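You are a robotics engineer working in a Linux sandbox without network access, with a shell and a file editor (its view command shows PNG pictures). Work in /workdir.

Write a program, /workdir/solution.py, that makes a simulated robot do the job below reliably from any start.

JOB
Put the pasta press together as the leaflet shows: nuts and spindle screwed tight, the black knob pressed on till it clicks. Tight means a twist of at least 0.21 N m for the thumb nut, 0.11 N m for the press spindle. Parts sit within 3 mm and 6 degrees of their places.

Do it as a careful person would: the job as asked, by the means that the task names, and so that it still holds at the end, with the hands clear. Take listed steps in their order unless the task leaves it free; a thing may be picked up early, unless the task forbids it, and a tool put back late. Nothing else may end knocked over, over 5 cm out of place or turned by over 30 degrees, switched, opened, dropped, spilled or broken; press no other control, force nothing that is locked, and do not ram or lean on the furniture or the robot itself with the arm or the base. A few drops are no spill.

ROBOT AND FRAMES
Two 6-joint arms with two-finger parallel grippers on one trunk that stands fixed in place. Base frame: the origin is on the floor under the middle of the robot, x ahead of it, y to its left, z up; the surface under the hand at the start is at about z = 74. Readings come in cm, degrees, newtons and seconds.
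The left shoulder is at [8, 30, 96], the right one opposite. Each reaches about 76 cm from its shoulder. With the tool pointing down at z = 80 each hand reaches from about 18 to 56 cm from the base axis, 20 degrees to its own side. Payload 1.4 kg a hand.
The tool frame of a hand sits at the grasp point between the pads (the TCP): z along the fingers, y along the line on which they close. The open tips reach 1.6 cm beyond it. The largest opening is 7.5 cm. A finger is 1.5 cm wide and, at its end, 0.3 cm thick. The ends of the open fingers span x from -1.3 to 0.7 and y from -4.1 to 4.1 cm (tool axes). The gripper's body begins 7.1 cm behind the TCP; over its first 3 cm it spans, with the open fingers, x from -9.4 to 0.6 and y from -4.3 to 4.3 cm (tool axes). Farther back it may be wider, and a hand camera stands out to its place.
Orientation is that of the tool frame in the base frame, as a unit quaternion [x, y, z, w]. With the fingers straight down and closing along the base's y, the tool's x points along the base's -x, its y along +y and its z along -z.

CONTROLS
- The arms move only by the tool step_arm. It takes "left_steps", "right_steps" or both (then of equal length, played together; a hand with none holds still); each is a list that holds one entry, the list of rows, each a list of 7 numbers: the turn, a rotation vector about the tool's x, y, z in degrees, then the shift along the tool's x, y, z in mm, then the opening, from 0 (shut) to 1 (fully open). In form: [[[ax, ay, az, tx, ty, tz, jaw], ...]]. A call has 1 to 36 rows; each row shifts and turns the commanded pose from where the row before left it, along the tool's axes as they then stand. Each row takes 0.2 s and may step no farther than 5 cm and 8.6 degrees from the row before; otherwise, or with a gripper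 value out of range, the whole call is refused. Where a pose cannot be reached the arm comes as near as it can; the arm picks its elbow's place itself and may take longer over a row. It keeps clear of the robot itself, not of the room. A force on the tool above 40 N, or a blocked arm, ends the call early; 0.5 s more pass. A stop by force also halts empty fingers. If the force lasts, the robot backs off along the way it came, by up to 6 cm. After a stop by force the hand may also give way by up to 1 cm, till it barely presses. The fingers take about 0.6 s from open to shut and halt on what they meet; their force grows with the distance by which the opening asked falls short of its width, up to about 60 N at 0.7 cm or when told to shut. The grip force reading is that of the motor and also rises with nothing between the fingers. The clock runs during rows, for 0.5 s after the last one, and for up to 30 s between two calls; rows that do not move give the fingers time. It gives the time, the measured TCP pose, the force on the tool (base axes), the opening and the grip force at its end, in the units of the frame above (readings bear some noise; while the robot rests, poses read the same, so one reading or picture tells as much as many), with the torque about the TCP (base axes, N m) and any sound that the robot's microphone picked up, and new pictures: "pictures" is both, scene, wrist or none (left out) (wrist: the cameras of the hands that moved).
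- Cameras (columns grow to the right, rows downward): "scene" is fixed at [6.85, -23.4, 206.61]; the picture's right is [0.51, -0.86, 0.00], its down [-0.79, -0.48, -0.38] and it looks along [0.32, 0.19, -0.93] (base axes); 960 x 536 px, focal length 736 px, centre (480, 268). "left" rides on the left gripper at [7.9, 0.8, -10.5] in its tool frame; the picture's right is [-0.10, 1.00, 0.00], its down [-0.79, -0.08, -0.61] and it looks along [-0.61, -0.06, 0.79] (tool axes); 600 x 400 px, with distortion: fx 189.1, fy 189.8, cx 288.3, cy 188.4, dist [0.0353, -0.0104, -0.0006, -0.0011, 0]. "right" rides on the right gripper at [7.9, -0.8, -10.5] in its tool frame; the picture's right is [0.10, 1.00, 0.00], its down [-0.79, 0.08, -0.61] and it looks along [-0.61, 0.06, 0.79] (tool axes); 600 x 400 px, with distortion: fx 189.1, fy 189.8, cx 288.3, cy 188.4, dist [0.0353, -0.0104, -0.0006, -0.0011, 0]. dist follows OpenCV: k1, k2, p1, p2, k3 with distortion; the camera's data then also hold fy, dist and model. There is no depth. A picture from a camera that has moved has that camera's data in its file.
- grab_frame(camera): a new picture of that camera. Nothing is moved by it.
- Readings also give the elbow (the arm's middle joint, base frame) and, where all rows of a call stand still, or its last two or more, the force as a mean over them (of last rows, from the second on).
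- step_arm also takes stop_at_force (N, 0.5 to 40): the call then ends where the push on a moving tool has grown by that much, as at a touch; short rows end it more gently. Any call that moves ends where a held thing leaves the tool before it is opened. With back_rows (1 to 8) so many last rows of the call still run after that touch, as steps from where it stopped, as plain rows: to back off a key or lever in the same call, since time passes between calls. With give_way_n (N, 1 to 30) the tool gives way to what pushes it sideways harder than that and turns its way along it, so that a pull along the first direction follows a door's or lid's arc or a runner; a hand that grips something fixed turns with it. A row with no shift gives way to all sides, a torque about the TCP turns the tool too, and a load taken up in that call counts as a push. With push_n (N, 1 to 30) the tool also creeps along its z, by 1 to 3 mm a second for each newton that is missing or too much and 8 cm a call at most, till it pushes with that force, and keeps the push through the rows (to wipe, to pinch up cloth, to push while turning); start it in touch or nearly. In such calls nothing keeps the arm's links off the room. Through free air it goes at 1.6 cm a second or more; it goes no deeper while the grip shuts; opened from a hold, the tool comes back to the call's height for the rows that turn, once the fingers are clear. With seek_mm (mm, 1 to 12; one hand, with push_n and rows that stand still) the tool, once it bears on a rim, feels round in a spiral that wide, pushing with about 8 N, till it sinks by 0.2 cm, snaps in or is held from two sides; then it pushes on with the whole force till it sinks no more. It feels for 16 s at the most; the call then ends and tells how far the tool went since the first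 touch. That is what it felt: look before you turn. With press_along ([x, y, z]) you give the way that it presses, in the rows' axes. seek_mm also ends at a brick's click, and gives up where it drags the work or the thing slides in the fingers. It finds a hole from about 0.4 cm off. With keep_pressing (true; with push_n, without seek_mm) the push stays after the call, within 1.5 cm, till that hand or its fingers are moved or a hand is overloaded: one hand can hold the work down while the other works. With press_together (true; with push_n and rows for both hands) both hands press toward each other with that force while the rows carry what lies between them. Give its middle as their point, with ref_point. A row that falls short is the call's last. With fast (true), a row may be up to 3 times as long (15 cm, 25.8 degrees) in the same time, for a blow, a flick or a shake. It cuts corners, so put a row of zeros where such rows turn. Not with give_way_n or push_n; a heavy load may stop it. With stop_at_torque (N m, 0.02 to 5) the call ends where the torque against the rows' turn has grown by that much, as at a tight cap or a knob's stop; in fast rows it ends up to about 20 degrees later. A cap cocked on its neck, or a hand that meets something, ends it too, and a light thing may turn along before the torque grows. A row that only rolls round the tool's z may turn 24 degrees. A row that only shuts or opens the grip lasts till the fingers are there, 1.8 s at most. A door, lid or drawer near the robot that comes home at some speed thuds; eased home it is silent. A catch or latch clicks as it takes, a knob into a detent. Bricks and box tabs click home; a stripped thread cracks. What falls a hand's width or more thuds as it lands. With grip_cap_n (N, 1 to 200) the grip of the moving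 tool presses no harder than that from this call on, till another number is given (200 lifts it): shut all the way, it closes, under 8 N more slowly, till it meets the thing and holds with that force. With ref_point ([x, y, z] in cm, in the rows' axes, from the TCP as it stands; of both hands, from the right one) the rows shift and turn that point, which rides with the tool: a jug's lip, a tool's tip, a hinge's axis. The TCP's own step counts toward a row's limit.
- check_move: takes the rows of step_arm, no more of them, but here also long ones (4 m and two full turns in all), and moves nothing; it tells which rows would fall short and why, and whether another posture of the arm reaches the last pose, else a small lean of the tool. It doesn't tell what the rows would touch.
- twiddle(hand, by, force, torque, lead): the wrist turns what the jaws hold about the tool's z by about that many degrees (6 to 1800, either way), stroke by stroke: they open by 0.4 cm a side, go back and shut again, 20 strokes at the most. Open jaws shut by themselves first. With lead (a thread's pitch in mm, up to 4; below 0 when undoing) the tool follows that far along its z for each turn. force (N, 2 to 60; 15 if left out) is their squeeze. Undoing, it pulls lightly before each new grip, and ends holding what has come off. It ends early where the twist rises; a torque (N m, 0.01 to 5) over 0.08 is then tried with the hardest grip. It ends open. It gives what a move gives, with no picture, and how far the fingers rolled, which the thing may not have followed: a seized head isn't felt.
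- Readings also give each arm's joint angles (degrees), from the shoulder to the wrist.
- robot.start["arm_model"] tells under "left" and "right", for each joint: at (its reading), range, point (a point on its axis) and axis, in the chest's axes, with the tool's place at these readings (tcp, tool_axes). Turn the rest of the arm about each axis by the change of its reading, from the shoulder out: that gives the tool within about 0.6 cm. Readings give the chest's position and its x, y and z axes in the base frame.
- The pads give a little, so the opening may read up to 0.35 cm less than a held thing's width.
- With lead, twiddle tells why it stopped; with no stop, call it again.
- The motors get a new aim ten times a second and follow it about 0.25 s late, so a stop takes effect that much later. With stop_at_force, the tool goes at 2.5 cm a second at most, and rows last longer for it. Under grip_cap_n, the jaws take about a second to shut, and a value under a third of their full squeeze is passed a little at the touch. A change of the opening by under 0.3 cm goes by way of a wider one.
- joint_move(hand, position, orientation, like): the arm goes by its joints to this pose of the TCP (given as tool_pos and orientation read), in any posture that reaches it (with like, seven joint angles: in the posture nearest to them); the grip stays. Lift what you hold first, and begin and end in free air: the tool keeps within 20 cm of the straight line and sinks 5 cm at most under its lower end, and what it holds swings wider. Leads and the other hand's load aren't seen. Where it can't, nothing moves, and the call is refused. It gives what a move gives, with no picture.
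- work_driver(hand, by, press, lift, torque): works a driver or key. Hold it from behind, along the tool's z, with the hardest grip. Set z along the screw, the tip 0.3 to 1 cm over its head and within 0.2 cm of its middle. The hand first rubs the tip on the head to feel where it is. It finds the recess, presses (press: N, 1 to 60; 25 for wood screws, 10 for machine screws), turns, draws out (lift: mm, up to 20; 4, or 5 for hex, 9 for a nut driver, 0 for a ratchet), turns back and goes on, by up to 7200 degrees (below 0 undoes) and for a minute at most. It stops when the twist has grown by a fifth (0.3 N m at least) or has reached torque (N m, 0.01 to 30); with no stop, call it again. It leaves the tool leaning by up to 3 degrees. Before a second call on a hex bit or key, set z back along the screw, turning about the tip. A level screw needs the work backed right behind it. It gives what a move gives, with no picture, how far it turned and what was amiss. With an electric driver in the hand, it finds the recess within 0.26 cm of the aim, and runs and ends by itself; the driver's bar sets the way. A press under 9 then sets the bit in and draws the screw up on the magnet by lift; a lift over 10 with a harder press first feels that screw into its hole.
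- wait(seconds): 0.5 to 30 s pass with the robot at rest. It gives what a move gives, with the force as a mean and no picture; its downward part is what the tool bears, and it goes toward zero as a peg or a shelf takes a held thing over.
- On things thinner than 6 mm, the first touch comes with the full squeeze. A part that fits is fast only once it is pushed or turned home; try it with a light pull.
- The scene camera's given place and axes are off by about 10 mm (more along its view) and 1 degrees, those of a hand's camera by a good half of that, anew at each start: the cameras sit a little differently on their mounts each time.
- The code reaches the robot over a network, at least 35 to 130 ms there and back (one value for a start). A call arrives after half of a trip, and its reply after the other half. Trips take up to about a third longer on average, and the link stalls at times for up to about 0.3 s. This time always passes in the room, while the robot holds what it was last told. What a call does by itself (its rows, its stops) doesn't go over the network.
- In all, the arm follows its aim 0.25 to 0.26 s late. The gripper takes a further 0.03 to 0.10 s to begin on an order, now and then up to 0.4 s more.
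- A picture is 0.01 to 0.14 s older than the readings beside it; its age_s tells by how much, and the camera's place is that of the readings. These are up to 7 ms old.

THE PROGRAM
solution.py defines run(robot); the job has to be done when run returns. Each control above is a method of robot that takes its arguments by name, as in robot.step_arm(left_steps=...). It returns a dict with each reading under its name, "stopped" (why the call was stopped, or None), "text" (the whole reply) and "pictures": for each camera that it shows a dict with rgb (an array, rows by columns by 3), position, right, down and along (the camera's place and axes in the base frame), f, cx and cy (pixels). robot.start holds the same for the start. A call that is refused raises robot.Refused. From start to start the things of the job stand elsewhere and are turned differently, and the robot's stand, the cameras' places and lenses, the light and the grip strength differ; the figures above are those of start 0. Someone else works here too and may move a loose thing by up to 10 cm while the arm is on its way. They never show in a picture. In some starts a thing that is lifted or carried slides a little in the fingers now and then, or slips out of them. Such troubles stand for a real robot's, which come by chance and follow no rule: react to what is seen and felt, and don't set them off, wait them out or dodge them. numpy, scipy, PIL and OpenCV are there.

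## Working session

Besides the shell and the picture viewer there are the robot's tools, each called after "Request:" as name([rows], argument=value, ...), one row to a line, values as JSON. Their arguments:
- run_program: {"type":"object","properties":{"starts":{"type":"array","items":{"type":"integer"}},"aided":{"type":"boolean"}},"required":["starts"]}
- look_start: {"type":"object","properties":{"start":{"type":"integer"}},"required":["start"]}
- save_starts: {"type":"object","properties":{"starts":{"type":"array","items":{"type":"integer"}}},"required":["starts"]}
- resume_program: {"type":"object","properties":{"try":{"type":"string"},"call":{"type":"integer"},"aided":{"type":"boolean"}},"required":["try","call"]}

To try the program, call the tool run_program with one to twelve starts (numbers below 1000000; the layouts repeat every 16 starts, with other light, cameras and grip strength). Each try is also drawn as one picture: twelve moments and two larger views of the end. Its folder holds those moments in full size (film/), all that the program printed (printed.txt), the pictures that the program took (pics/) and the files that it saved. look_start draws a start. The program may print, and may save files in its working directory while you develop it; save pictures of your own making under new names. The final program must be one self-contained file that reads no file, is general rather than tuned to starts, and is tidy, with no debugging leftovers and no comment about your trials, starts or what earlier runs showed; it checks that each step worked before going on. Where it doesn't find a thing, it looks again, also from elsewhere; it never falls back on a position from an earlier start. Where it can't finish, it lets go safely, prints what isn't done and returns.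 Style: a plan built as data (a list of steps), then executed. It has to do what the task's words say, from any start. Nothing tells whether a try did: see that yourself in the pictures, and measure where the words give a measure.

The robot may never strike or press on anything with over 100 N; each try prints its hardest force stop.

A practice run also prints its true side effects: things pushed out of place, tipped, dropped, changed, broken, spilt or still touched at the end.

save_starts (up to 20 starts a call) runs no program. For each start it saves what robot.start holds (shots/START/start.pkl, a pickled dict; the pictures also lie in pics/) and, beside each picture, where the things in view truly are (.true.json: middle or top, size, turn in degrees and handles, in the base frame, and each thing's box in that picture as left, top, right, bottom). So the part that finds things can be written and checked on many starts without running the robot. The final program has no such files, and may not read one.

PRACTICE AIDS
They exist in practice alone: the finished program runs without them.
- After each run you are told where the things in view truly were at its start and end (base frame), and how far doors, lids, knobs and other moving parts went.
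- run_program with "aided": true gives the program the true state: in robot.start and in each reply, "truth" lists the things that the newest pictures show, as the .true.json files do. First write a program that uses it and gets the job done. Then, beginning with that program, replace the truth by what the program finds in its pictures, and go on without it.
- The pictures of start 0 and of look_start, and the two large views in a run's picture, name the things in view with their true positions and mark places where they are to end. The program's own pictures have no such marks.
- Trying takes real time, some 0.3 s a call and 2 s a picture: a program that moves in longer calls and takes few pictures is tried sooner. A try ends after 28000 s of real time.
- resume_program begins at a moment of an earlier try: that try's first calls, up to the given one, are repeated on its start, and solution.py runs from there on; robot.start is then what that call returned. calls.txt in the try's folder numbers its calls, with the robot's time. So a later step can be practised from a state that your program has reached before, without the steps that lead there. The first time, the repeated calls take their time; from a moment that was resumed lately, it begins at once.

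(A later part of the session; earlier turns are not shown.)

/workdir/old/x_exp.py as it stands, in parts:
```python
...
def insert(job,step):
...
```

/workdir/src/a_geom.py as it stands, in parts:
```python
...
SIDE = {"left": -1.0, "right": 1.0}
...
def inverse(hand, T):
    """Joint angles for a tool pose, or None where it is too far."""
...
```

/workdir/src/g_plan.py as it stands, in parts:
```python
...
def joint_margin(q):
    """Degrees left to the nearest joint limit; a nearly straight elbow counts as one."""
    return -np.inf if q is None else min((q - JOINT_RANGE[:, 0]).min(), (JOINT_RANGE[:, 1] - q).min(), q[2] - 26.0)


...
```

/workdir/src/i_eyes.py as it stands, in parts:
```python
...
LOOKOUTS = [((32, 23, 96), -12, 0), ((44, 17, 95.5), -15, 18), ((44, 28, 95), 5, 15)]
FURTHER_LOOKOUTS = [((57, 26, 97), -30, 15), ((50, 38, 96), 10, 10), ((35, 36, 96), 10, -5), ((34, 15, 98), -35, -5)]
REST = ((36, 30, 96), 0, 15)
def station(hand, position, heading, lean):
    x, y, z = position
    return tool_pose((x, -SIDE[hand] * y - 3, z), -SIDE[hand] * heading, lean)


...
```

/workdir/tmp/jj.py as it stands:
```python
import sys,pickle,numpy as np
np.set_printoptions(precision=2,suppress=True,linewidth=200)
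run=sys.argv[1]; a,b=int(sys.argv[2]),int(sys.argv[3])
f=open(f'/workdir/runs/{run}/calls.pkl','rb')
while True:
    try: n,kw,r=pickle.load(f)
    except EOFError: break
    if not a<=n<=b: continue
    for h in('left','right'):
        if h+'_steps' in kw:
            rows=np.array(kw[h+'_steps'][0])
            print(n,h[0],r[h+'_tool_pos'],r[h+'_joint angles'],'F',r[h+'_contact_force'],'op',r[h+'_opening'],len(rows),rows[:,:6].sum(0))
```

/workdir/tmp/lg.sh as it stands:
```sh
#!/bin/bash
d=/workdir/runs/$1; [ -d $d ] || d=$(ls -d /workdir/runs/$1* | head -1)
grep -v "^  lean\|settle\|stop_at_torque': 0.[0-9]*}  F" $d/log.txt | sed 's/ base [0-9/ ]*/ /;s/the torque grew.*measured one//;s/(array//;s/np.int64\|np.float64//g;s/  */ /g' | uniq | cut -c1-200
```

```bash
cd /workdir && grep -h -n "robot's body\|out of reach" runs/0[23]*/log.txt | cut -c1-260 | head -20; grep -l "robot's body\|out of reach" runs/0[123]*/log.txt; tmp/lg.sh 032_start1 | grep -E "==|TROUBLE|grip" | head -40
```

```text
1:  #371 {} right hand out of reach, approached as far as the arm can: row 3 (row 3: the arm would meet the other arm; short by 0.1 cm and 4.0 degrees) F [2.6, 1.2, 0.1] M [-0.02, 0.02, 0.01] op 4.18
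152:  #195 {} left hand out of reach, approached as far as the arm can: row 8 (row 8: joint 4 at its end (1 is at the shoulder); short by 0.9 cm and 2.0 degrees) F [-1.5, 0.7, 0.3] M [0.0, 0.05, -0.01] op 0.1
164:  #220 {} left hand out of reach, approached as far as the arm can: row 8 (row 8: joint 4 at its end (1 is at the shoulder); short by 1.0 cm and 2.0 degrees) F [-1.9, 1.1, -0.6] M [0.03, -0.02, 0.03] op 0.1
176:  #245 {} left hand out of reach, approached as far as the arm can: row 7 (row 7: joint 4 at its end (1 is at the shoulder); short by 0.9 cm and 2.0 degrees) F [-1.0, 0.4, -1.2] M [0.02, -0.02, 0.01] op 0.1
188:  #270 {} left hand out of reach, approached as far as the arm can: row 8 (row 8: joint 4 at its end (1 is at the shoulder); short by 1.9 cm and 4.0 degrees) F [-0.7, -0.3, -0.2] M [0.0, -0.05, 0.0] op 0.1
146:  #188 {} left hand out of reach, approached as far as the arm can: row 7 (row 7: joint 4 at its end (1 is at the shoulder); short by 2.7 cm and 6.0 degrees) F [-1.9, 0.5, -0.9] M [0.02, -0.01, -0.02] op 0.13
158:  #213 {} left hand out of reach, approached as far as the arm can: row 6 (row 6: joint 4 at its end (1 is at the shoulder); short by 1.0 cm and 2.0 degrees) F [-1.2, 0.5, -1.6] M [0.03, 0.0, -0.01] op 0.13
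170:  #238 {} left hand out of reach, approached as far as the arm can: row 4 (row 4: joint 4 at its end (1 is at the shoulder); short by 1.8 cm and 4.0 degrees) F [-1.6, -0.9, -0.9] M [0.03, 0.03, 0.0] op 0.13
182:  #263 {} left hand out of reach, approached as far as the arm can: row 6 (row 6: joint 4 at its end (1 is at the shoulder); short by 2.7 cm and 6.0 degrees) F [-1.7, 0.3, -1.2] M [0.02, 0.0, 0.01] op 0.13
144:  #216 {} left hand out of reach, approached as far as the arm can: row 6 (row 6: joint 4 at its end (1 is at the shoulder); short by 1.0 cm and 2.0 degrees) F [-1.0, 1.0, -0.4] M [-0.02, 0.0, 0.03] op 0.14
20:  #30 {} left hand out of reach, approached as far as the arm can: row 7 (row 7: joint 4 at its end (1 is at the shoulder); short by 1.8 cm and 4.0 degrees) F [-2.1, 0.7, -1.0] M [0.01, -0.02, -0.03] op 0.21
65:  #83 {} left hand out of reach, approached as far as the arm can: row 7 (row 7: joint 4 at its end (1 is at the shoulder); short by 2.8 cm and 6.0 degrees) F [-1.3, 1.5, 0.0] M [0.01, -0.05, -0.01] op 0.29
73:  #100 {} left hand out of reach, approached as far as the arm can: row 7 (row 7: joint 4 at its end (1 is at the shoulder); short by 2.8 cm and 5.0 degrees) F [-2.1, 1.3, -1.0] M [-0.05, -0.04, -0.01] op 0.23
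394:  #804 {} left hand out of reach, approached as far as the arm can: row 31 (row 31: the arm would meet the robot's body; short by 1.9 cm and 6.0 degrees) F [0.2, 2.7, 0.9] M [0.0, 0.03, 0.0] op 4.81
395:TROUBLE the left hand was stopped on its way: a pose was out of reach
397:  #805 {} left hand out of reach, approached as far as the arm can: row 1 (row 1: the arm would meet the robot's body; short by 1.4 cm and 4.0 degrees) F [0.0, 1.8, 0.5] M [-0.01, 0.06, 0.0] op 4.81
398:TROUBLE the left hand was stopped on its way: a pose was out of reach
400:  #806 {} left hand out of reach, approached as far as the arm can: row 1 (row 1: the arm would meet the robot's body; short by 1.2 cm and 4.0 degrees) F [0.6, 1.3, 0.5] M [0.02, 0.06, -0.03] op 4.81
401:TROUBLE the left hand was stopped on its way: a pose was out of reach
403:  #807 {} left hand out of reach, approached as far as the arm can: row 1 (row 1: the arm would meet the robot's body; short by 1.2 cm and 4.0 degrees) F [-0.2, 2.7, 0.6] M [-0.02, 0.02, 0.0] op 4.81
runs/021_start5/log.txt
runs/027_start1/log.txt
runs/027_start10/log.txt
runs/027_start13/log.txt
runs/028_start45/log.txt
runs/029_start55/log.txt
runs/031_start2/log.txt
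runs/032_start1/log.txt
== 0 find the and the parts
== 1 lay the die in the base
 grip 3.88 left 50 -45.0 0.0 True [-0.77 0. -0.64] [-0.87 0. -0.5 ]
== topple barrel
 grip 3.39 left 55 -55.0 0.0 True [-0.82 -0. -0.57] [-0.82 0. -0.57]
== 2 stand the barrel over the die
 grip 3.77 left 60 -255.65 0.0 True [ 0.5 -0. -0.87] [-0.87 0. -0.5 ]
== topple piston
 grip 3.66 left 40 -10.0 0.0 True [-0.64 -0. -0.77] [-0.64 0. -0.77]
== 3 put the piston in the barrel
 grip 27.04 left 75 -243.27 0.0 True [ 0.63 0. -0.78] [-0.97 0. -0.26]
== 4 slide the yoke over the posts
 grip 4.35 right 35 -251.14 90.0 True [-0.57 0. -0.82] [-0.57 0. -0.82]
== topple left nut
 grip 2.62 left 30 -29.99 -34.3 True [-0.5 0. -0.87] [-0.5 0. -0.87]
== 5 set the left nut on its post
 grip 3.77 left 60 76.47 -24.3 True [ 0.5 -0. -0.87] [-0.87 0. -0.5 ]
== 6 run the left nut down
== topple right nut
 grip 2.33 right 20 15.03 34.61 True [-0.34 -0. -0.94] [-0.34 0. -0.94]
== 7 set the right nut on its post
 grip 2.32 right 20 14.95 14.58 True [-0.35 0.01 -0.94] [-0.34 0. -0.94]
== 8 tighten the right nut
== 9 tighten the left nut
== 10 try the right nut again
== topple spindle
 grip 1.99 right 30 -14.99 30.02 True [-0.5 -0. -0.87] [-0.5 0. -0.87]
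== 11 set the spindle in the yoke
 grip 11.05 right -90 -7.71 -68.42 False [ 0. 0. -1.] [ 0. 0. -1.]
TROUBLE the spindle is not seen where it was
 grip 4.43 left 55 -182.13 -38.74 True [ 0.57 0. -0.82] [-0.82 0. -0.57]
TROUBLE the left hand was stopped on its way: a pose was out of reach
 grip 4.45 left 55 -182.13 -38.74 True [ 0.57 0. -0.82] [-0.82 0. -0.57]
TROUBLE the left hand was stopped on its way: a pose was out of reach
 grip 4.45 left 55 -182.13 -38.74 True [ 0.57 0. -0.82] [-0.82 0. -0.57]
TROUBLE the left hand was stopped on its way: a pose was out of reach
 grip 4.45 left 55 -182.13 -38.74 True [ 0.57 0. -0.82] [-0.82 0. -0.57]
TROUBLE the left hand was stopped on its way: a pose was out of reach
 grip 4.45 left 55 -182.13 -38.74 True [ 0.57 0. -0.82] [-0.82 0. -0.57]
TROUBLE the left hand was stopped on its way: a pose was out of reach
```

```bash
cd /workdir && python tmp/jj.py 032_start1 803 806; grep -h "out of reach" runs/029_start55/log.txt runs/031_start2/log.txt runs/028_start45/log.txt | cut -c1-220; tmp/lg.sh 029_start55 | grep -B8 -A4 "out of reach" | head -60
```

```text
803 r [36.62, -32.92, 96.68] [-5.4, 1.0, 0.0, 106.1, 55.3, 88.4, -6.6] F [0.9, 0.7, -1.0] op 0.28 12 [  13.51   -0.96   39.59   25.   -283.7  -168.1 ]
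804 l [29.17, -8.83, 83.27] [74.7, 37.7, 0.0, 101.5, 29.8, 120.5, -104.8] F [0.2, 2.7, 0.9] op 4.81 31 [ -20.73    7.7   181.4  -367.1   -36.1    69.5 ]
805 l [29.17, -8.84, 83.28] [74.7, 37.7, 0.0, 101.5, 29.8, 120.5, -104.8] F [0.0, 1.8, 0.5] op 4.81 2 [ -0.53   0.98   6.68 -18.2   12.3    0.9 ]
806 l [29.17, -8.85, 83.28] [74.7, 37.7, 0.0, 101.4, 29.8, 120.5, -104.8] F [0.6, 1.3, 0.5] op 4.81 2 [ -0.46   0.97   6.72 -18.5   11.7    1.2 ]
  #83 {} left hand out of reach, approached as far as the arm can: row 7 (row 7: joint 4 at its end (1 is at the shoulder); short by 2.8 cm and 6.0 degrees) F [-1.3, 1.5, 0.0] M [0.01, -0.05, -0.01] op 0.29
  #100 {} left hand out of reach, approached as far as the arm can: row 7 (row 7: joint 4 at its end (1 is at the shoulder); short by 2.8 cm and 5.0 degrees) F [-2.1, 1.3, -1.0] M [-0.05, -0.04, -0.01] op 0.23
  #30 {} left hand out of reach, approached as far as the arm can: row 7 (row 7: joint 4 at its end (1 is at the shoulder); short by 1.8 cm and 4.0 degrees) F [-2.1, 0.7, -1.0] M [0.01, -0.02, -0.03] op 0.21
 seen False [ 0.02 -0.01 4.64] [1.15 0.44]
 #67 look die [ 0.02 -0.01 4.64] [1.2 0.4] 0/0 0/0 true [-0.1 0. 5. ] 0 -98.0
 #70 look die [ 0.02 -0.01 4.64] [1.1 0.4] 0/0 0/0 true [-0.1 0. 5. ] 0 -98.0
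 #73 look die [ 0.02 -0.01 4.64] [1.1 0.4] 0/0 0/0 true [-0.1 0. 5. ] 0 -98.0
 find die False [ 1.8 15.49 0. ] (0.57, [0.26, 0.26], ((18), (23)))
 #76 look die [ 1.8 15.49 0. ] [0. 0.] 0/0 0/0 true [-0.1 0. 5. ] 0 -98.0
 #79 look die [ 1.8 15.49 0. ] [0. 0.] 0/0 0/0 true [-0.1 0. 5. ] 0 -98.0
 #82 look die [ 1.8 15.49 0. ] [0. 0.] 0/0 0/0 true [-0.1 0. 5. ] 0 -98.0
 #83 {} left hand out of reach, approached as far as the arm can: row 7 (row 7: joint 4 at its end (1 is at the shoulder); short by 2.8 cm and 6.0 degrees) F [-1.3, 1.5, 0.0] M [0.01, -0.05, -0.01] op
 #85 look die [ 1.8 15.49 0. ] [0. 0.] 0/0 0/0 true [-0.1 0. 5. ] 0 -98.0
 find die False [ 1.76 15.49 0. ] (0.57, [0.26, 0.26], ((18), (23)))
TROUBLE the die is nowhere in sight
 #86 look die [ 0.04 -0.05 5.04] [0.1 0.4] 11/12 0/0 true [-0.1 0. 5. ] 0 -98.0
```

```bash
cd /workdir && for r in runs/03*; do echo $r; grep -B1 -A1 "examined" $r/log.txt | sed 's/np.int64\|np.float64//g;s/ base [0-9/ ]*/ /;s/  */ /g' | grep -v "^--" | cut -c1-170; done
```

```text
runs/030_start54
 among [((1.5), (0.88)), ((1.5), (0.46))]
 examined True [-12.99 29.98 1.39] [0.29 0.96 0.02] (0.57, [0.27, 0.18], ((43), (47)))
 #1040 look nut [-12.99 29.98 1.39] [16.7 54.8] 51/58 true [-12.5 30.5 -0.6] 90 161.0
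runs/031_start1
 #75 look barrel [-17.18 33.17 2.79] [ 32.3 -47.3] 0/0 true [-14.8 29.7 -0.1] 90 35.0
 examined False [-1.86 37.08 2.79] [-0.1 -0.99 0. ] (0.33, [0.33, 0.33], ((23), (25)))
 #75 look barrel [-1.86 37.08 2.79] [ -6. -57.] 0/0 true [-14.8 29.7 -0.1] 90 35.0
 #121 look barrel [-17.18 33.18 2.79] [ 32.1 -47.4] 0/0 true [-14.8 29.7 -0.1] 90 35.0
 examined False [-12.44 26.11 2.79] [-0.5 0.87 0. ] (0.32, [0.32, 0.31], ((25), (25)))
 #121 look barrel [-12.44 26.11 2.79] [-28.6 49.6] 0/0 true [-14.8 29.7 -0.1] 90 35.0
 #134 look barrel [ 17.42 -40.09 2.79] [ 3.6 57.2] 0/0 true [-14.8 29.7 -0.1] 90 35.0
 examined False [ 26.8 -54.46 2.79] [0.67 0.74 0. ] (0.33, [0.32, 0.3], ((41), (53)))
 #134 look barrel [ 26.8 -54.46 2.79] [38.3 42.6] 0/0 true [-14.8 29.7 -0.1] 90 35.0
 #147 look barrel [ 14.22 -17.13 2.79] [ -3.4 -57.2] 0/0 true [-14.8 29.7 -0.1] 90 35.0
 examined False [ 32.04 -16.94 2.79] [-0.31 -0.95 0. ] (0.32, [0.31, 0.31], ((39), (61)))
 #147 look barrel [ 32.04 -16.94 2.79] [-17.7 -54.5] 0/0 true [-14.8 29.7 -0.1] 90 35.0
runs/031_start12
 #71 look barrel [-16.15 37.98 2.79] [-26.5 -50.8] 0/0 true [-18.1 34.2 -0.5] 90 153.0
 examined False [-12.08 18.56 2.79] [0.5 0.87 0. ] (0.32, [0.32, 0.31], ((92), (100)))
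 #71 look barrel [-12.08 18.56 2.79] [28.6 49.6] 0/0 true [-18.1 34.2 -0.5] 90 153.0
 #84 look barrel [ 14.33 -12.17 2.79] [ -1.8 -57.3] 0/0 true [-18.1 34.2 -0.5] 90 153.0
 examined False [ -2.06 -15.72 2.79] [1. 0. 0.] (0.34, [0.33, 0.32], ((46), (53)))
 #84 look barrel [ -2.06 -15.72 2.79] [57.3 0. ] 0/0 true [-18.1 34.2 -0.5] 90 153.0
 #97 look barrel [ 14.39 -13.04 2.79] [ -1.7 -57.3] 0/0 true [-18.1 34.2 -0.5] 90 153.0
 examined False [ 0.48 20.93 0. ] [0. 0. 1.] (0.32, [0.31, 0.31], ((43), (65)))
 #97 look barrel [ 0.48 20.93 0. ] [0. 0.] 0/0 true [-18.1 34.2 -0.5] 90 153.0
 #110 look barrel [ 14.26 -11.92 2.79] [ -1.3 -57.3] 0/0 true [-18.1 34.2 -0.5] 90 153.0
 examined False [-0.9 30.06 0. ] [0. 0. 1.] (0.33, [0.33, 0.32], ((47), (65)))
 #110 look barrel [-0.9 30.06 0. ] [0. 0.] 0/0 true [-18.1 34.2 -0.5] 90 153.0
 #123 look barrel [-20.09 30.5 2.79] [26.6 50.8] 0/0 true [-18.1 34.2 -0.5] 90 153.0
 examined False [-12.02 18.48 2.79] [0.5 0.87 0. ] (0.33, [0.31, 0.31], ((96), (100)))
 #123 look barrel [-12.02 18.48 2.79] [28.6 49.6] 0/0 true [-18.1 34.2 -0.5] 90 153.0
 #136 look barrel [19.83 14.8 2.79] [ 1.8 57.3] 0/0 true [-18.1 34.2 -0.5] 90 153.0
 examined False [ 3.39 -17.57 2.79] [ 0.91 -0.41 0. ] (0.32, [0.31, 0.31], ((35), (54)))
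 #136 look barrel [ 3.39 -17.57 2.79] [ 52.3 -23.3] 0/0 true [-18.1 34.2 -0.5] 90 153.0
 #149 look barrel [-20.07 30.49 2.79] [26.6 50.8] 0/0 true [-18.1 34.2 -0.5] 90 153.0
 examined False [-17.82 30.11 2.79] [0.1 0.99 0. ] (0.33, [0.3, 0.29], ((93), (97)))
 #149 look barrel [-17.82 30.11 2.79] [ 6. 57.] 0/0 true [-18.1 34.2 -0.5] 90 153.0
 #162 look barrel [ 14.41 -13.44 2.79] [ -2.2 -57.3] 0/0 true [-18.1 34.2 -0.5] 90 153.0
 examined False [-5.22 28.92 2.79] [-0.98 -0.21 0. ] (0.32, [0.31, 0.31], ((47), (63)))
 #162 look barrel [-5.22 28.92 2.79] [-56. -11.9] 0/0 true [-18.1 34.2 -0.5] 90 153.0
runs/031_start2
 #105 look barrel [-21.78 27.3 2.79] [54.9 16.5] 0/0 true [-17.7 28.5 -1.1] 90 -73.0
 examined False [-2.01 35.56 2.79] [-0.1 -0.99 0. ] (0.34, [0.33, 0.3], ((15), (15)))
 #105 look barrel [-2.01 35.56 2.79] [ -6. -57.] 0/0 true [-17.7 28.5 -1.1] 90 -73.0
 #118 look barrel [14.98 1.06 2.79] [ -4. -57.2] 0/0 true [-17.7 28.5 -1.1] 90 -73.0
 examined False [ 22.6 -24.14 2.79] [0.1 0.99 0. ] (0.3, [0.3, 0.3], ((40), (56)))
 #118 look barrel [ 22.6 -24.14 2.79] [ 6. 57.] 0/0 true [-17.7 28.5 -1.1] 90 -73.0
 #131 look barrel [15.03 1.18 2.79] [ -3.7 -57.2] 0/0 true [-17.7 28.5 -1.1] 90 -73.0
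 examined False [ 26.84 -16.39 2.79] [-0.1 0.99 0. ] (0.32, [0.31, 0.28], ((35), (51)))
 #131 look barrel [ 26.84 -16.39 2.79] [-6. 57.] 0/0 true [-17.7 28.5 -1.1] 90 -73.0
 #155 look barrel [15.01 1.8 2.79] [ -4.2 -57.1] 0/0 true [-17.7 28.5 -1.1] 90 -73.0
 examined False [ 20.08 -24.39 2.79] [0.1 0.99 0. ] (0.31, [0.3, 0.3], ((49), (66)))
 #155 look barrel [ 20.08 -24.39 2.79] [ 6. 57.] 0/0 true [-17.7 28.5 -1.1] 90 -73.0
runs/031_start3
 #75 look barrel [-5.54 29.72 2.79] [-39.5 -41.5] 0/0 true [-8.5 26.7 -0.5] 90 -44.0
 examined True [-11.38 23.66 2.79] [0.69 0.73 0. ] (0.33, [0.32, 0.2], ((167), (170)))
 #75 look barrel [-11.38 23.66 2.79] [39.4 41.6] 167/170 true [-8.5 26.7 -0.5] 90 -44.0
 #137 look piston [-14.7 17.76 2.7 ] [ 4.8 52.1] 0/0 true [-14.5 19.6 -1.9] 116 -20.0
 examined True [-14.58 17.74 2.7 ] [ 0.05 0.91 -0.41] (0.4, [0.2, 0.2], ((90), (118)))
 #137 look piston [-14.58 17.74 2.7 ] [ 2.9 52.3] 90/118 true [-14.5 19.6 -1.9] 116 -20.0
 among [((1.5), (0.96)), ((1.5), (0.57))]
 examined True [ 4.91 15.44 1.45] [-0.01 1. -0. ] (0.42, [0.15], ((46), (58)))
 #242 look nut [ 4.91 15.44 1.45] [-0.8 57.3] 53/55 true [ 5.1 16.1 -0.6] 90 1.0
runs/032_start1
 #78 look barrel [-14.47 23.68 2.79] [-13.7 55.6] 0/0 true [-15.5 27.8 -0.2] 90 14.0
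 examined True [-14.59 23.66 2.79] [-0.25 0.97 0. ] (0.48, [0.48], ((164), (170)))
 #78 look barrel [-14.59 23.66 2.79] [-14.2 55.5] 164/170 true [-15.5 27.8 -0.2] 90 14.0
 #141 look piston [-1.61 25.86 2.7 ] [-23.4 46.8] 0/0 true [-2.4 27.5 -1.2] 116 26.0
 examined True [-1.56 25.79 2.7 ] [-0.41 0.82 -0.41] (0.43, [0.25, 0.2], ((80), (107)))
 #141 look piston [-1.56 25.79 2.7 ] [-23.5 46.7] 80/107 true [-2.4 27.5 -1.2] 116 26.0
 among [((1.5), (0.88)), ((1.5), (0.66))]
 examined True [-12.62 13.85 1.5 ] [0.23 0.97 0. ] (0.54, [], ((49), (55)))
 #248 look nut [-12.62 13.85 1.5 ] [13.4 55.7] 53/60 true [-12.2 14.6 -0.6] 90 166.0
 #786 look spindle [-11.83 -9.93 1.4 ] [-56.8 7.6] 0/0 true [-17.3 -9.2 -0.1] 90 82.0
 examined True [-11.9 -9.9 1.4] [-0.99 0.13 0. ] (0.41, [0.39, 0.27], ((123), (160)))
 #786 look spindle [-11.9 -9.9 1.4] [-56.8 7.7] 123/160 true [-17.3 -9.2 -0.1] 90 82.0
 #802 look spindle [-15.16 -4.74 1.4 ] [-57.3 2. ] 0/0 true [-20.7 -4.6 -0.4] 90 88.0
 examined True [-15.22 -4.74 1.4 ] [-1. 0.04 0. ] (0.46, [0.3, 0.28], ((102), (148)))
 #802 look spindle [-15.22 -4.74 1.4 ] [-57.3 2.1] 102/148 true [-20.7 -4.6 -0.4] 90 88.0
runs/032_start12
 #87 look barrel [-16.03 27.74 2.79] [-15. 55.3] 0/0 true [-17.1 31.8 -0.4] 90 15.0
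 examined True [-18.25 35.88 2.79] [ 0.26 -0.97 0. ] (0.49, [0.49, 0.29], ((159), (172)))
 #87 look barrel [-18.25 35.88 2.79] [ 14.6 -55.4] 159/172 true [-17.1 31.8 -0.4] 90 15.0
 #152 look piston [-7.28 24.03 2.7 ] [-42.3 -30.9] 0/0 true [-8.8 22.8 -1.3] 116 123.0
 examined True [-7.45 24.14 2.7 ] [-0.74 -0.54 -0.41] (0.47, [0.25, 0.24], ((54), (78)))
 #152 look piston [-7.45 24.14 2.7 ] [-42.2 -30.9] 54/78 true [-8.8 22.8 -1.3] 116 123.0
 #444 look nut [ 9.2 13.83 1.48] [-6.9 56.9] 0/0 true [ 9.2 14.6 -0.6] 90 -171.0
 examined False [ 8.11 15.52 1.48] [ 0.91 -0.41 0. ] (0.63, [], ((25), (27)))
 #444 look nut [ 8.11 15.52 1.48] [ 52.3 -23.3] 39/71 true [ 9.2 14.6 -0.6] 90 -171.0
 #457 look nut [ 8.93 15.72 1.48] [ 9. -56.6] 0/0 true [ 9.2 14.6 -0.6] 90 -171.0
 examined False [ 8.46 15.78 1.48] [ 0.67 -0.74 0. ] (0.65, [0.65, 0.21], ((20), (24)))
 #457 look nut [ 8.46 15.78 1.48] [ 38.3 -42.6] 0/0 true [ 9.2 14.6 -0.6] 90 -171.0
 #470 look nut [ 9.22 13.8 1.48] [-7.6 56.8] 0/0 true [ 9.2 14.6 -0.6] 90 -171.0
 examined False [ 8.46 15.77 1.48] [ 0.67 -0.74 0. ] (0.67, [], ((24), (26)))
 #470 look nut [ 8.46 15.77 1.48] [ 38.3 -42.6] 0/0 true [ 9.2 14.6 -0.6] 90 -171.0
 #483 look nut [ 8.97 15.71 1.48] [ 7.5 -56.8] 0/0 true [ 9.2 14.6 -0.6] 90 -171.0
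 examined False [ 8.89 15.61 1.48] [ 0.31 -0.95 0. ] (0.63, [0.61, 0.34], ((19), (23)))
 #483 look nut [ 8.89 15.61 1.48] [ 17.7 -54.5] 0/0 true [ 9.2 14.6 -0.6] 90 -171.0
 #496 look nut [ 8.97 15.71 1.48] [ 8.8 -56.6] 0/0 true [ 9.2 14.6 -0.6] 90 -171.0
 examined False [ 8.88 13.6 1.48] [0.31 0.95 0. ] (0.67, [0.21], ((21), (24)))
 #496 look nut [ 8.88 13.6 1.48] [17.7 54.5] 0/0 true [ 9.2 14.6 -0.6] 90 -171.0
 #509 look nut [ 9.24 13.83 1.48] [-8.1 56.7] 0/0 true [ 9.2 14.6 -0.6] 90 -171.0
 examined False [ 8.06 15.51 1.48] [ 0.91 -0.41 0. ] (0.66, [0.3], ((25), (26)))
 #509 look nut [ 8.06 15.51 1.48] [ 52.3 -23.3] 0/0 true [ 9.2 14.6 -0.6] 90 -171.0
 #522 look nut [ 9.21 13.83 1.48] [-7.2 56.8] 0/0 true [ 9.2 14.6 -0.6] 90 -171.0
 examined False [ 8.05 15.52 1.48] [ 0.91 -0.41 0. ] (0.69, [0.15], ((25), (28)))
 #522 look nut [ 8.05 15.52 1.48] [ 52.3 -23.3] 0/0 true [ 9.2 14.6 -0.6] 90 -171.0
 among [((1.5), (0.96)), ((1.5), (0.64))]
 examined True [ 9.28 13.86 1.42] [-0.14 0.99 -0.01] (0.35, [0.23, 0.16], ((44), (70)))
 #537 look nut [ 9.28 13.86 1.42] [-8.2 56.7] 45/47 true [ 9.2 14.6 -0.6] 90 -171.0
 among [((1.5), (0.57)), ((1.5), (0.94))]
 examined True [-11.86 -14.88 1.55] [0.35 0.94 0. ] (0.48, [0.1, 0.06], ((27), (46)))
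 #729 look nut [-11.86 -14.88 1.55] [20. 53.7] 44/47 true [-11.4 -14.3 -0.6] 90 158.0
 among [((0.0), (0.7)), ((1.6), (0.68))]
 examined True [-12.32 -15.77 -0.04] [0.04 0.02 1. ] (0.56, [0.25], ((81), (86)))
 #763 look nut [-12.32 -15.77 -0.04] [2.3 0.9] 52/74 true [-12.1 -15.6 0. ] 0 79.0
 #1098 look spindle [-17.76 -17.87 1.4 ] [ 51. -26.2] 0/0 true [-12.9 -20.3 -0.5] 90 -117.0
 examined False [-18.36 -18.57 1.4 ] [ 0.91 -0.41 0. ] (0.52, [0.46, 0.38], ((30), (43)))
 #1098 look spindle [-18.36 -18.57 1.4 ] [ 52.3 -23.3] 66/137 true [-12.9 -20.3 -0.5] 90 -117.0
 #1111 look spindle [-18.06 -18.34 1.4 ] [ 52.4 -23.3] 0/0 true [-12.9 -20.3 -0.5] 90 -117.0
 examined False [-18.41 -18.55 1.4 ] [ 0.91 -0.41 0. ] (0.54, [0.46, 0.39], ((27), (44)))
 #1111 look spindle [-18.41 -18.55 1.4 ] [ 52.3 -23.3] 66/138 true [-12.9 -20.3 -0.5] 90 -117.0
 #1124 look spindle [-18.13 -19.14 1.4 ] [ 53.8 -19.8] 0/0 true [-12.9 -20.3 -0.5] 90 -117.0
 examined False [ -6.33 -23.04 1.4 ] [-0.91 0.41 0. ] (0.52, [0.47, 0.35], ((22), (29)))
 #1124 look spindle [ -6.33 -23.04 1.4 ] [-52.3 23.3] 68/145 true [-12.9 -20.3 -0.5] 90 -117.0
 #1137 look spindle [-17.79 -17.83 1.4 ] [ 50.9 -26.3] 0/0 true [-12.9 -20.3 -0.5] 90 -117.0
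 examined False [ 8.14 28.98 1.4 ] [-0.1 -0.99 0. ] (0.53, [0.46, 0.37], ((12), (14)))
 #1137 look spindle [ 8.14 28.98 1.4 ] [ -6. -57.] 67/137 true [-12.9 -20.3 -0.5] 90 -117.0
 #1150 look spindle [-17.82 -17.87 1.4 ] [ 51.6 -25. ] 0/0 true [-12.9 -20.3 -0.5] 90 -117.0
 examined False [-18.32 -18.52 1.4 ] [ 0.91 -0.41 0. ] (0.53, [0.47, 0.46], ((47), (66)))
 #1150 look spindle [-18.32 -18.52 1.4 ] [ 52.3 -23.3] 65/143 true [-12.9 -20.3 -0.5] 90 -117.0
 #1163 look spindle [-18.24 -18.82 1.4 ] [ 53.2 -21.4] 0/0 true [-12.9 -20.3 -0.5] 90 -117.0
 examined False [ -6.38 -23.01 1.4 ] [-0.91 0.41 0. ] (0.54, [0.46, 0.36], ((18), (27)))
 #1163 look spindle [ -6.38 -23.01 1.4 ] [-52.3 23.3] 79/153 true [-12.9 -20.3 -0.5] 90 -117.0
 #1176 look spindle [-18.16 -18.28 1.4 ] [ 51.7 -24.7] 0/0 true [-12.9 -20.3 -0.5] 90 -117.0
 examined True [ -6.09 -23.48 1.4 ] [-0.91 0.41 0. ] (0.34, [0.4, 0.28], ((75), (132)))
 #1176 look spindle [ -6.09 -23.48 1.4 ] [-52.2 23.5] 75/132 true [-12.9 -20.3 -0.5] 90 -117.0
 #1198 look spindle [-15.04 -14.11 1.07] [ 18.6 -54.2] 0/0 true [-12.5 -20.9 -0.5] 90 19.0
 examined True [-10.79 -26.14 1.4 ] [-0.32 0.95 0. ] (0.46, [0.37, 0.27], ((119), (157)))
 #1198 look spindle [-10.79 -26.14 1.4 ] [-18.5 54.2] 119/157 true [-12.5 -20.9 -0.5] 90 19.0
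 #1214 look spindle [-11.51 -26.21 1.4 ] [-14.8 55.3] 0/0 true [-12.5 -20.9 -0.5] 90 19.0
 examined True [-10.79 -26.11 1.4 ] [-0.33 0.94 0. ] (0.44, [0.4, 0.31], ((125), (161)))
 #1214 look spindle [-10.79 -26.11 1.4 ] [-18.8 54.1] 125/161 true [-12.5 -20.9 -0.5] 90 19.0
 among [((0.0), (0.9)), ((2.1), (1.0))]
 examined True [ 7.9 22.25 2.07] [ 0.02 -0. -1. ] (0.46, [0.39], ((41), (50)))
 #1457 look knob [ 7.9 22.25 2.07] [ 1.4 -0.2] 52/52 true [ 7.8 22.2 0. ] 180 -1.0
 among [((1.1), (0.98)), ((1.1), (0.69))]
 examined True [-12.76 26.98 1.02] [ 0.39 0.92 -0.01] (0.36, [0.29], ((45), (47)))
 #1483 look knob [-12.76 26.98 1.02] [22.2 52.8] 46/47 true [-12.4 27.8 -0.2] 90 -22.0
runs/032_start2
 #78 look barrel [-19.11 23.79 2.79] [38.9 42.1] 0/0 true [-16.2 26.8 -0.8] 90 -43.0
 examined True [-13.36 29.93 2.79] [-0.68 -0.73 0. ] (0.58, [0.57, 0.28], ((169), (172)))
 #78 look barrel [-13.36 29.93 2.79] [-39.2 -41.8] 169/172 true [-16.2 26.8 -0.8] 90 -43.0
 #148 look piston [-3.43 27.13 2.7 ] [-14.7 -50.2] 0/0 true [-4. 25.2 -1.1] 116 163.0
 examined True [-3.4 27.2 2.7] [-0.26 -0.87 -0.41] (0.54, [0.36, 0.26], ((90), (116)))
 #148 look piston [-3.4 27.2 2.7] [-15.2 -50.1] 90/116 true [-4. 25.2 -1.1] 116 163.0
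runs/032_start5
 #78 look barrel [-17.11 26.57 2.79] [31. 48.2] 0/0 true [-14.9 30.1 -0.3] 90 147.0
 examined True [-12.66 33.74 2.79] [-0.54 -0.84 0. ] (0.56, [0.55, 0.31], ((165), (171)))
 #78 look barrel [-12.66 33.74 2.79] [-30.9 -48.3] 165/171 true [-14.9 30.1 -0.3] 90 147.0
 #142 look piston [-2.32 23.46 2.7 ] [-1.6 52.3] 0/0 true [-2.4 25.3 -1.2] 116 2.0
 examined True [-2.3 23.4 2.7] [-0.04 0.91 -0.41] (0.44, [0.25, 0.23], ((89), (116)))
 #142 look piston [-2.3 23.4 2.7] [-2.3 52.3] 89/116 true [-2.4 25.3 -1.2] 116 2.0
 #638 look spindle [ -8.68 -21.31 1.4 ] [-50.7 26.7] 0/0 true [-13.2 -18.7 -0.1] 90 67.0
 examined True [ -8.21 -20.96 1.4 ] [-0.92 0.38 0. ] (0.49, [0.37, 0.0], ((115), (147)))
 #638 look spindle [ -8.21 -20.96 1.4 ] [-52.9 21.9] 115/147 true [-13.2 -18.7 -0.1] 90 67.0
 #661 look spindle [-15.07 -13.86 1.15] [ 20.6 -53.5] 0/0 true [-12.5 -18.7 -0.5] 90 -159.0
 examined True [-14.57 -13.86 1.4 ] [ 0.36 -0.93 0. ] (0.4, [0.38, 0.29], ((121), (162)))
 #661 look spindle [-14.57 -13.86 1.4 ] [ 20.9 -53.4] 121/162 true [-12.5 -18.7 -0.5] 90 -159.0
 among [((0.0), (0.75)), ((2.1), (0.51))]
 examined True [ 5.05 19.92 0.12] [0. 0.19 0.98] (0.34, [0.3], ((34), (52)))
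 #897 look knob [ 5.05 19.92 0.12] [ 0.3 10.7] 53/71 true [ 5. 20. -0.4] 88 -91.0
```

```bash
cd /workdir && cat tmp/sub.py; python - <<'EOF'
import sys; sys.path.insert(0,'src')
import os; os.environ['OMP_NUM_THREADS']='1'
from i_eyes import *
for L in LOOKOUTS+FURTHER_LOOKOUTS+[REST,((35, 36, 95), 10, 0), ((34, 15, 96), -35, 3)]:
    print(L,[inverse(h,station(h,*L)).round(0) for h in SIDE])
EOF
```

```text
def sub(f,a,b):
    f='/workdir/src/'+f if '/' not in f else f
    s=open(f).read();assert s.count(a)==1,(f,a,s.count(a));open(f,'w').write(s.replace(a,b))

def between(f,a,b,new):
    f='/workdir/src/'+f; s=open(f).read(); i=s.index(a); j=s.index(b,i) if b else len(s); open(f,'w').write(s[:i]+new+s[j:])
((32, 23, 96), -12, 0) [array([20., 11., 97., 72., 90.,  8.]), array([  9.,   8., 101.,  71.,  90.,  -3.])]
((44, 17, 95.5), -15, 18) [array([23., 24., 80., 58., 92.,  8.]), array([15., 20., 87., 56., 90., -0.])]
((44, 28, 95), 5, 15) [array([ 8., 20., 86., 58., 93., 12.]), array([-2., 20., 88., 58., 91.,  3.])]Traceback (most recent call last):
  File "<stdin>", line 5, in <module>
AttributeError: 'NoneType' object has no attribute 'round'
```

```bash
cd /workdir && python - <<'EOF'
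import sys; sys.path.insert(0,'src')
import os; os.environ['OMP_NUM_THREADS']='1'
from i_eyes import *
for L in FURTHER_LOOKOUTS+[REST,((35, 36, 95), 10, 0), ((34, 15, 96), -35, 3),((55, 26, 96), -30, 28),((53, 26, 95), -30, 25),((50, 38, 95), 10, 18)]:
    print(L,[round(joint_margin(inverse(h,station(h,*L))),1) for h in SIDE])
EOF
```

```text
((57, 26, 97), -30, 15) [-inf, -inf]
((50, 38, 96), 10, 10) [np.float64(10.7), np.float64(7.6)]
((35, 36, 96), 10, -5) [np.float64(10.1), np.float64(9.1)]
((34, 15, 98), -35, -5) [np.float64(1.3), np.float64(4.6)]
((36, 30, 96), 0, 15) [np.float64(31.3), np.float64(31.3)]
((35, 36, 95), 10, 0) [np.float64(17.6), np.float64(16.9)]
((34, 15, 96), -35, 3) [np.float64(15.9), np.float64(17.9)]
((55, 26, 96), -30, 28) [np.float64(33.1), np.float64(31.6)]
((53, 26, 95), -30, 25) [np.float64(33.4), np.float64(32.1)]
((50, 38, 95), 10, 18) [np.float64(28.1), np.float64(26.4)]
```

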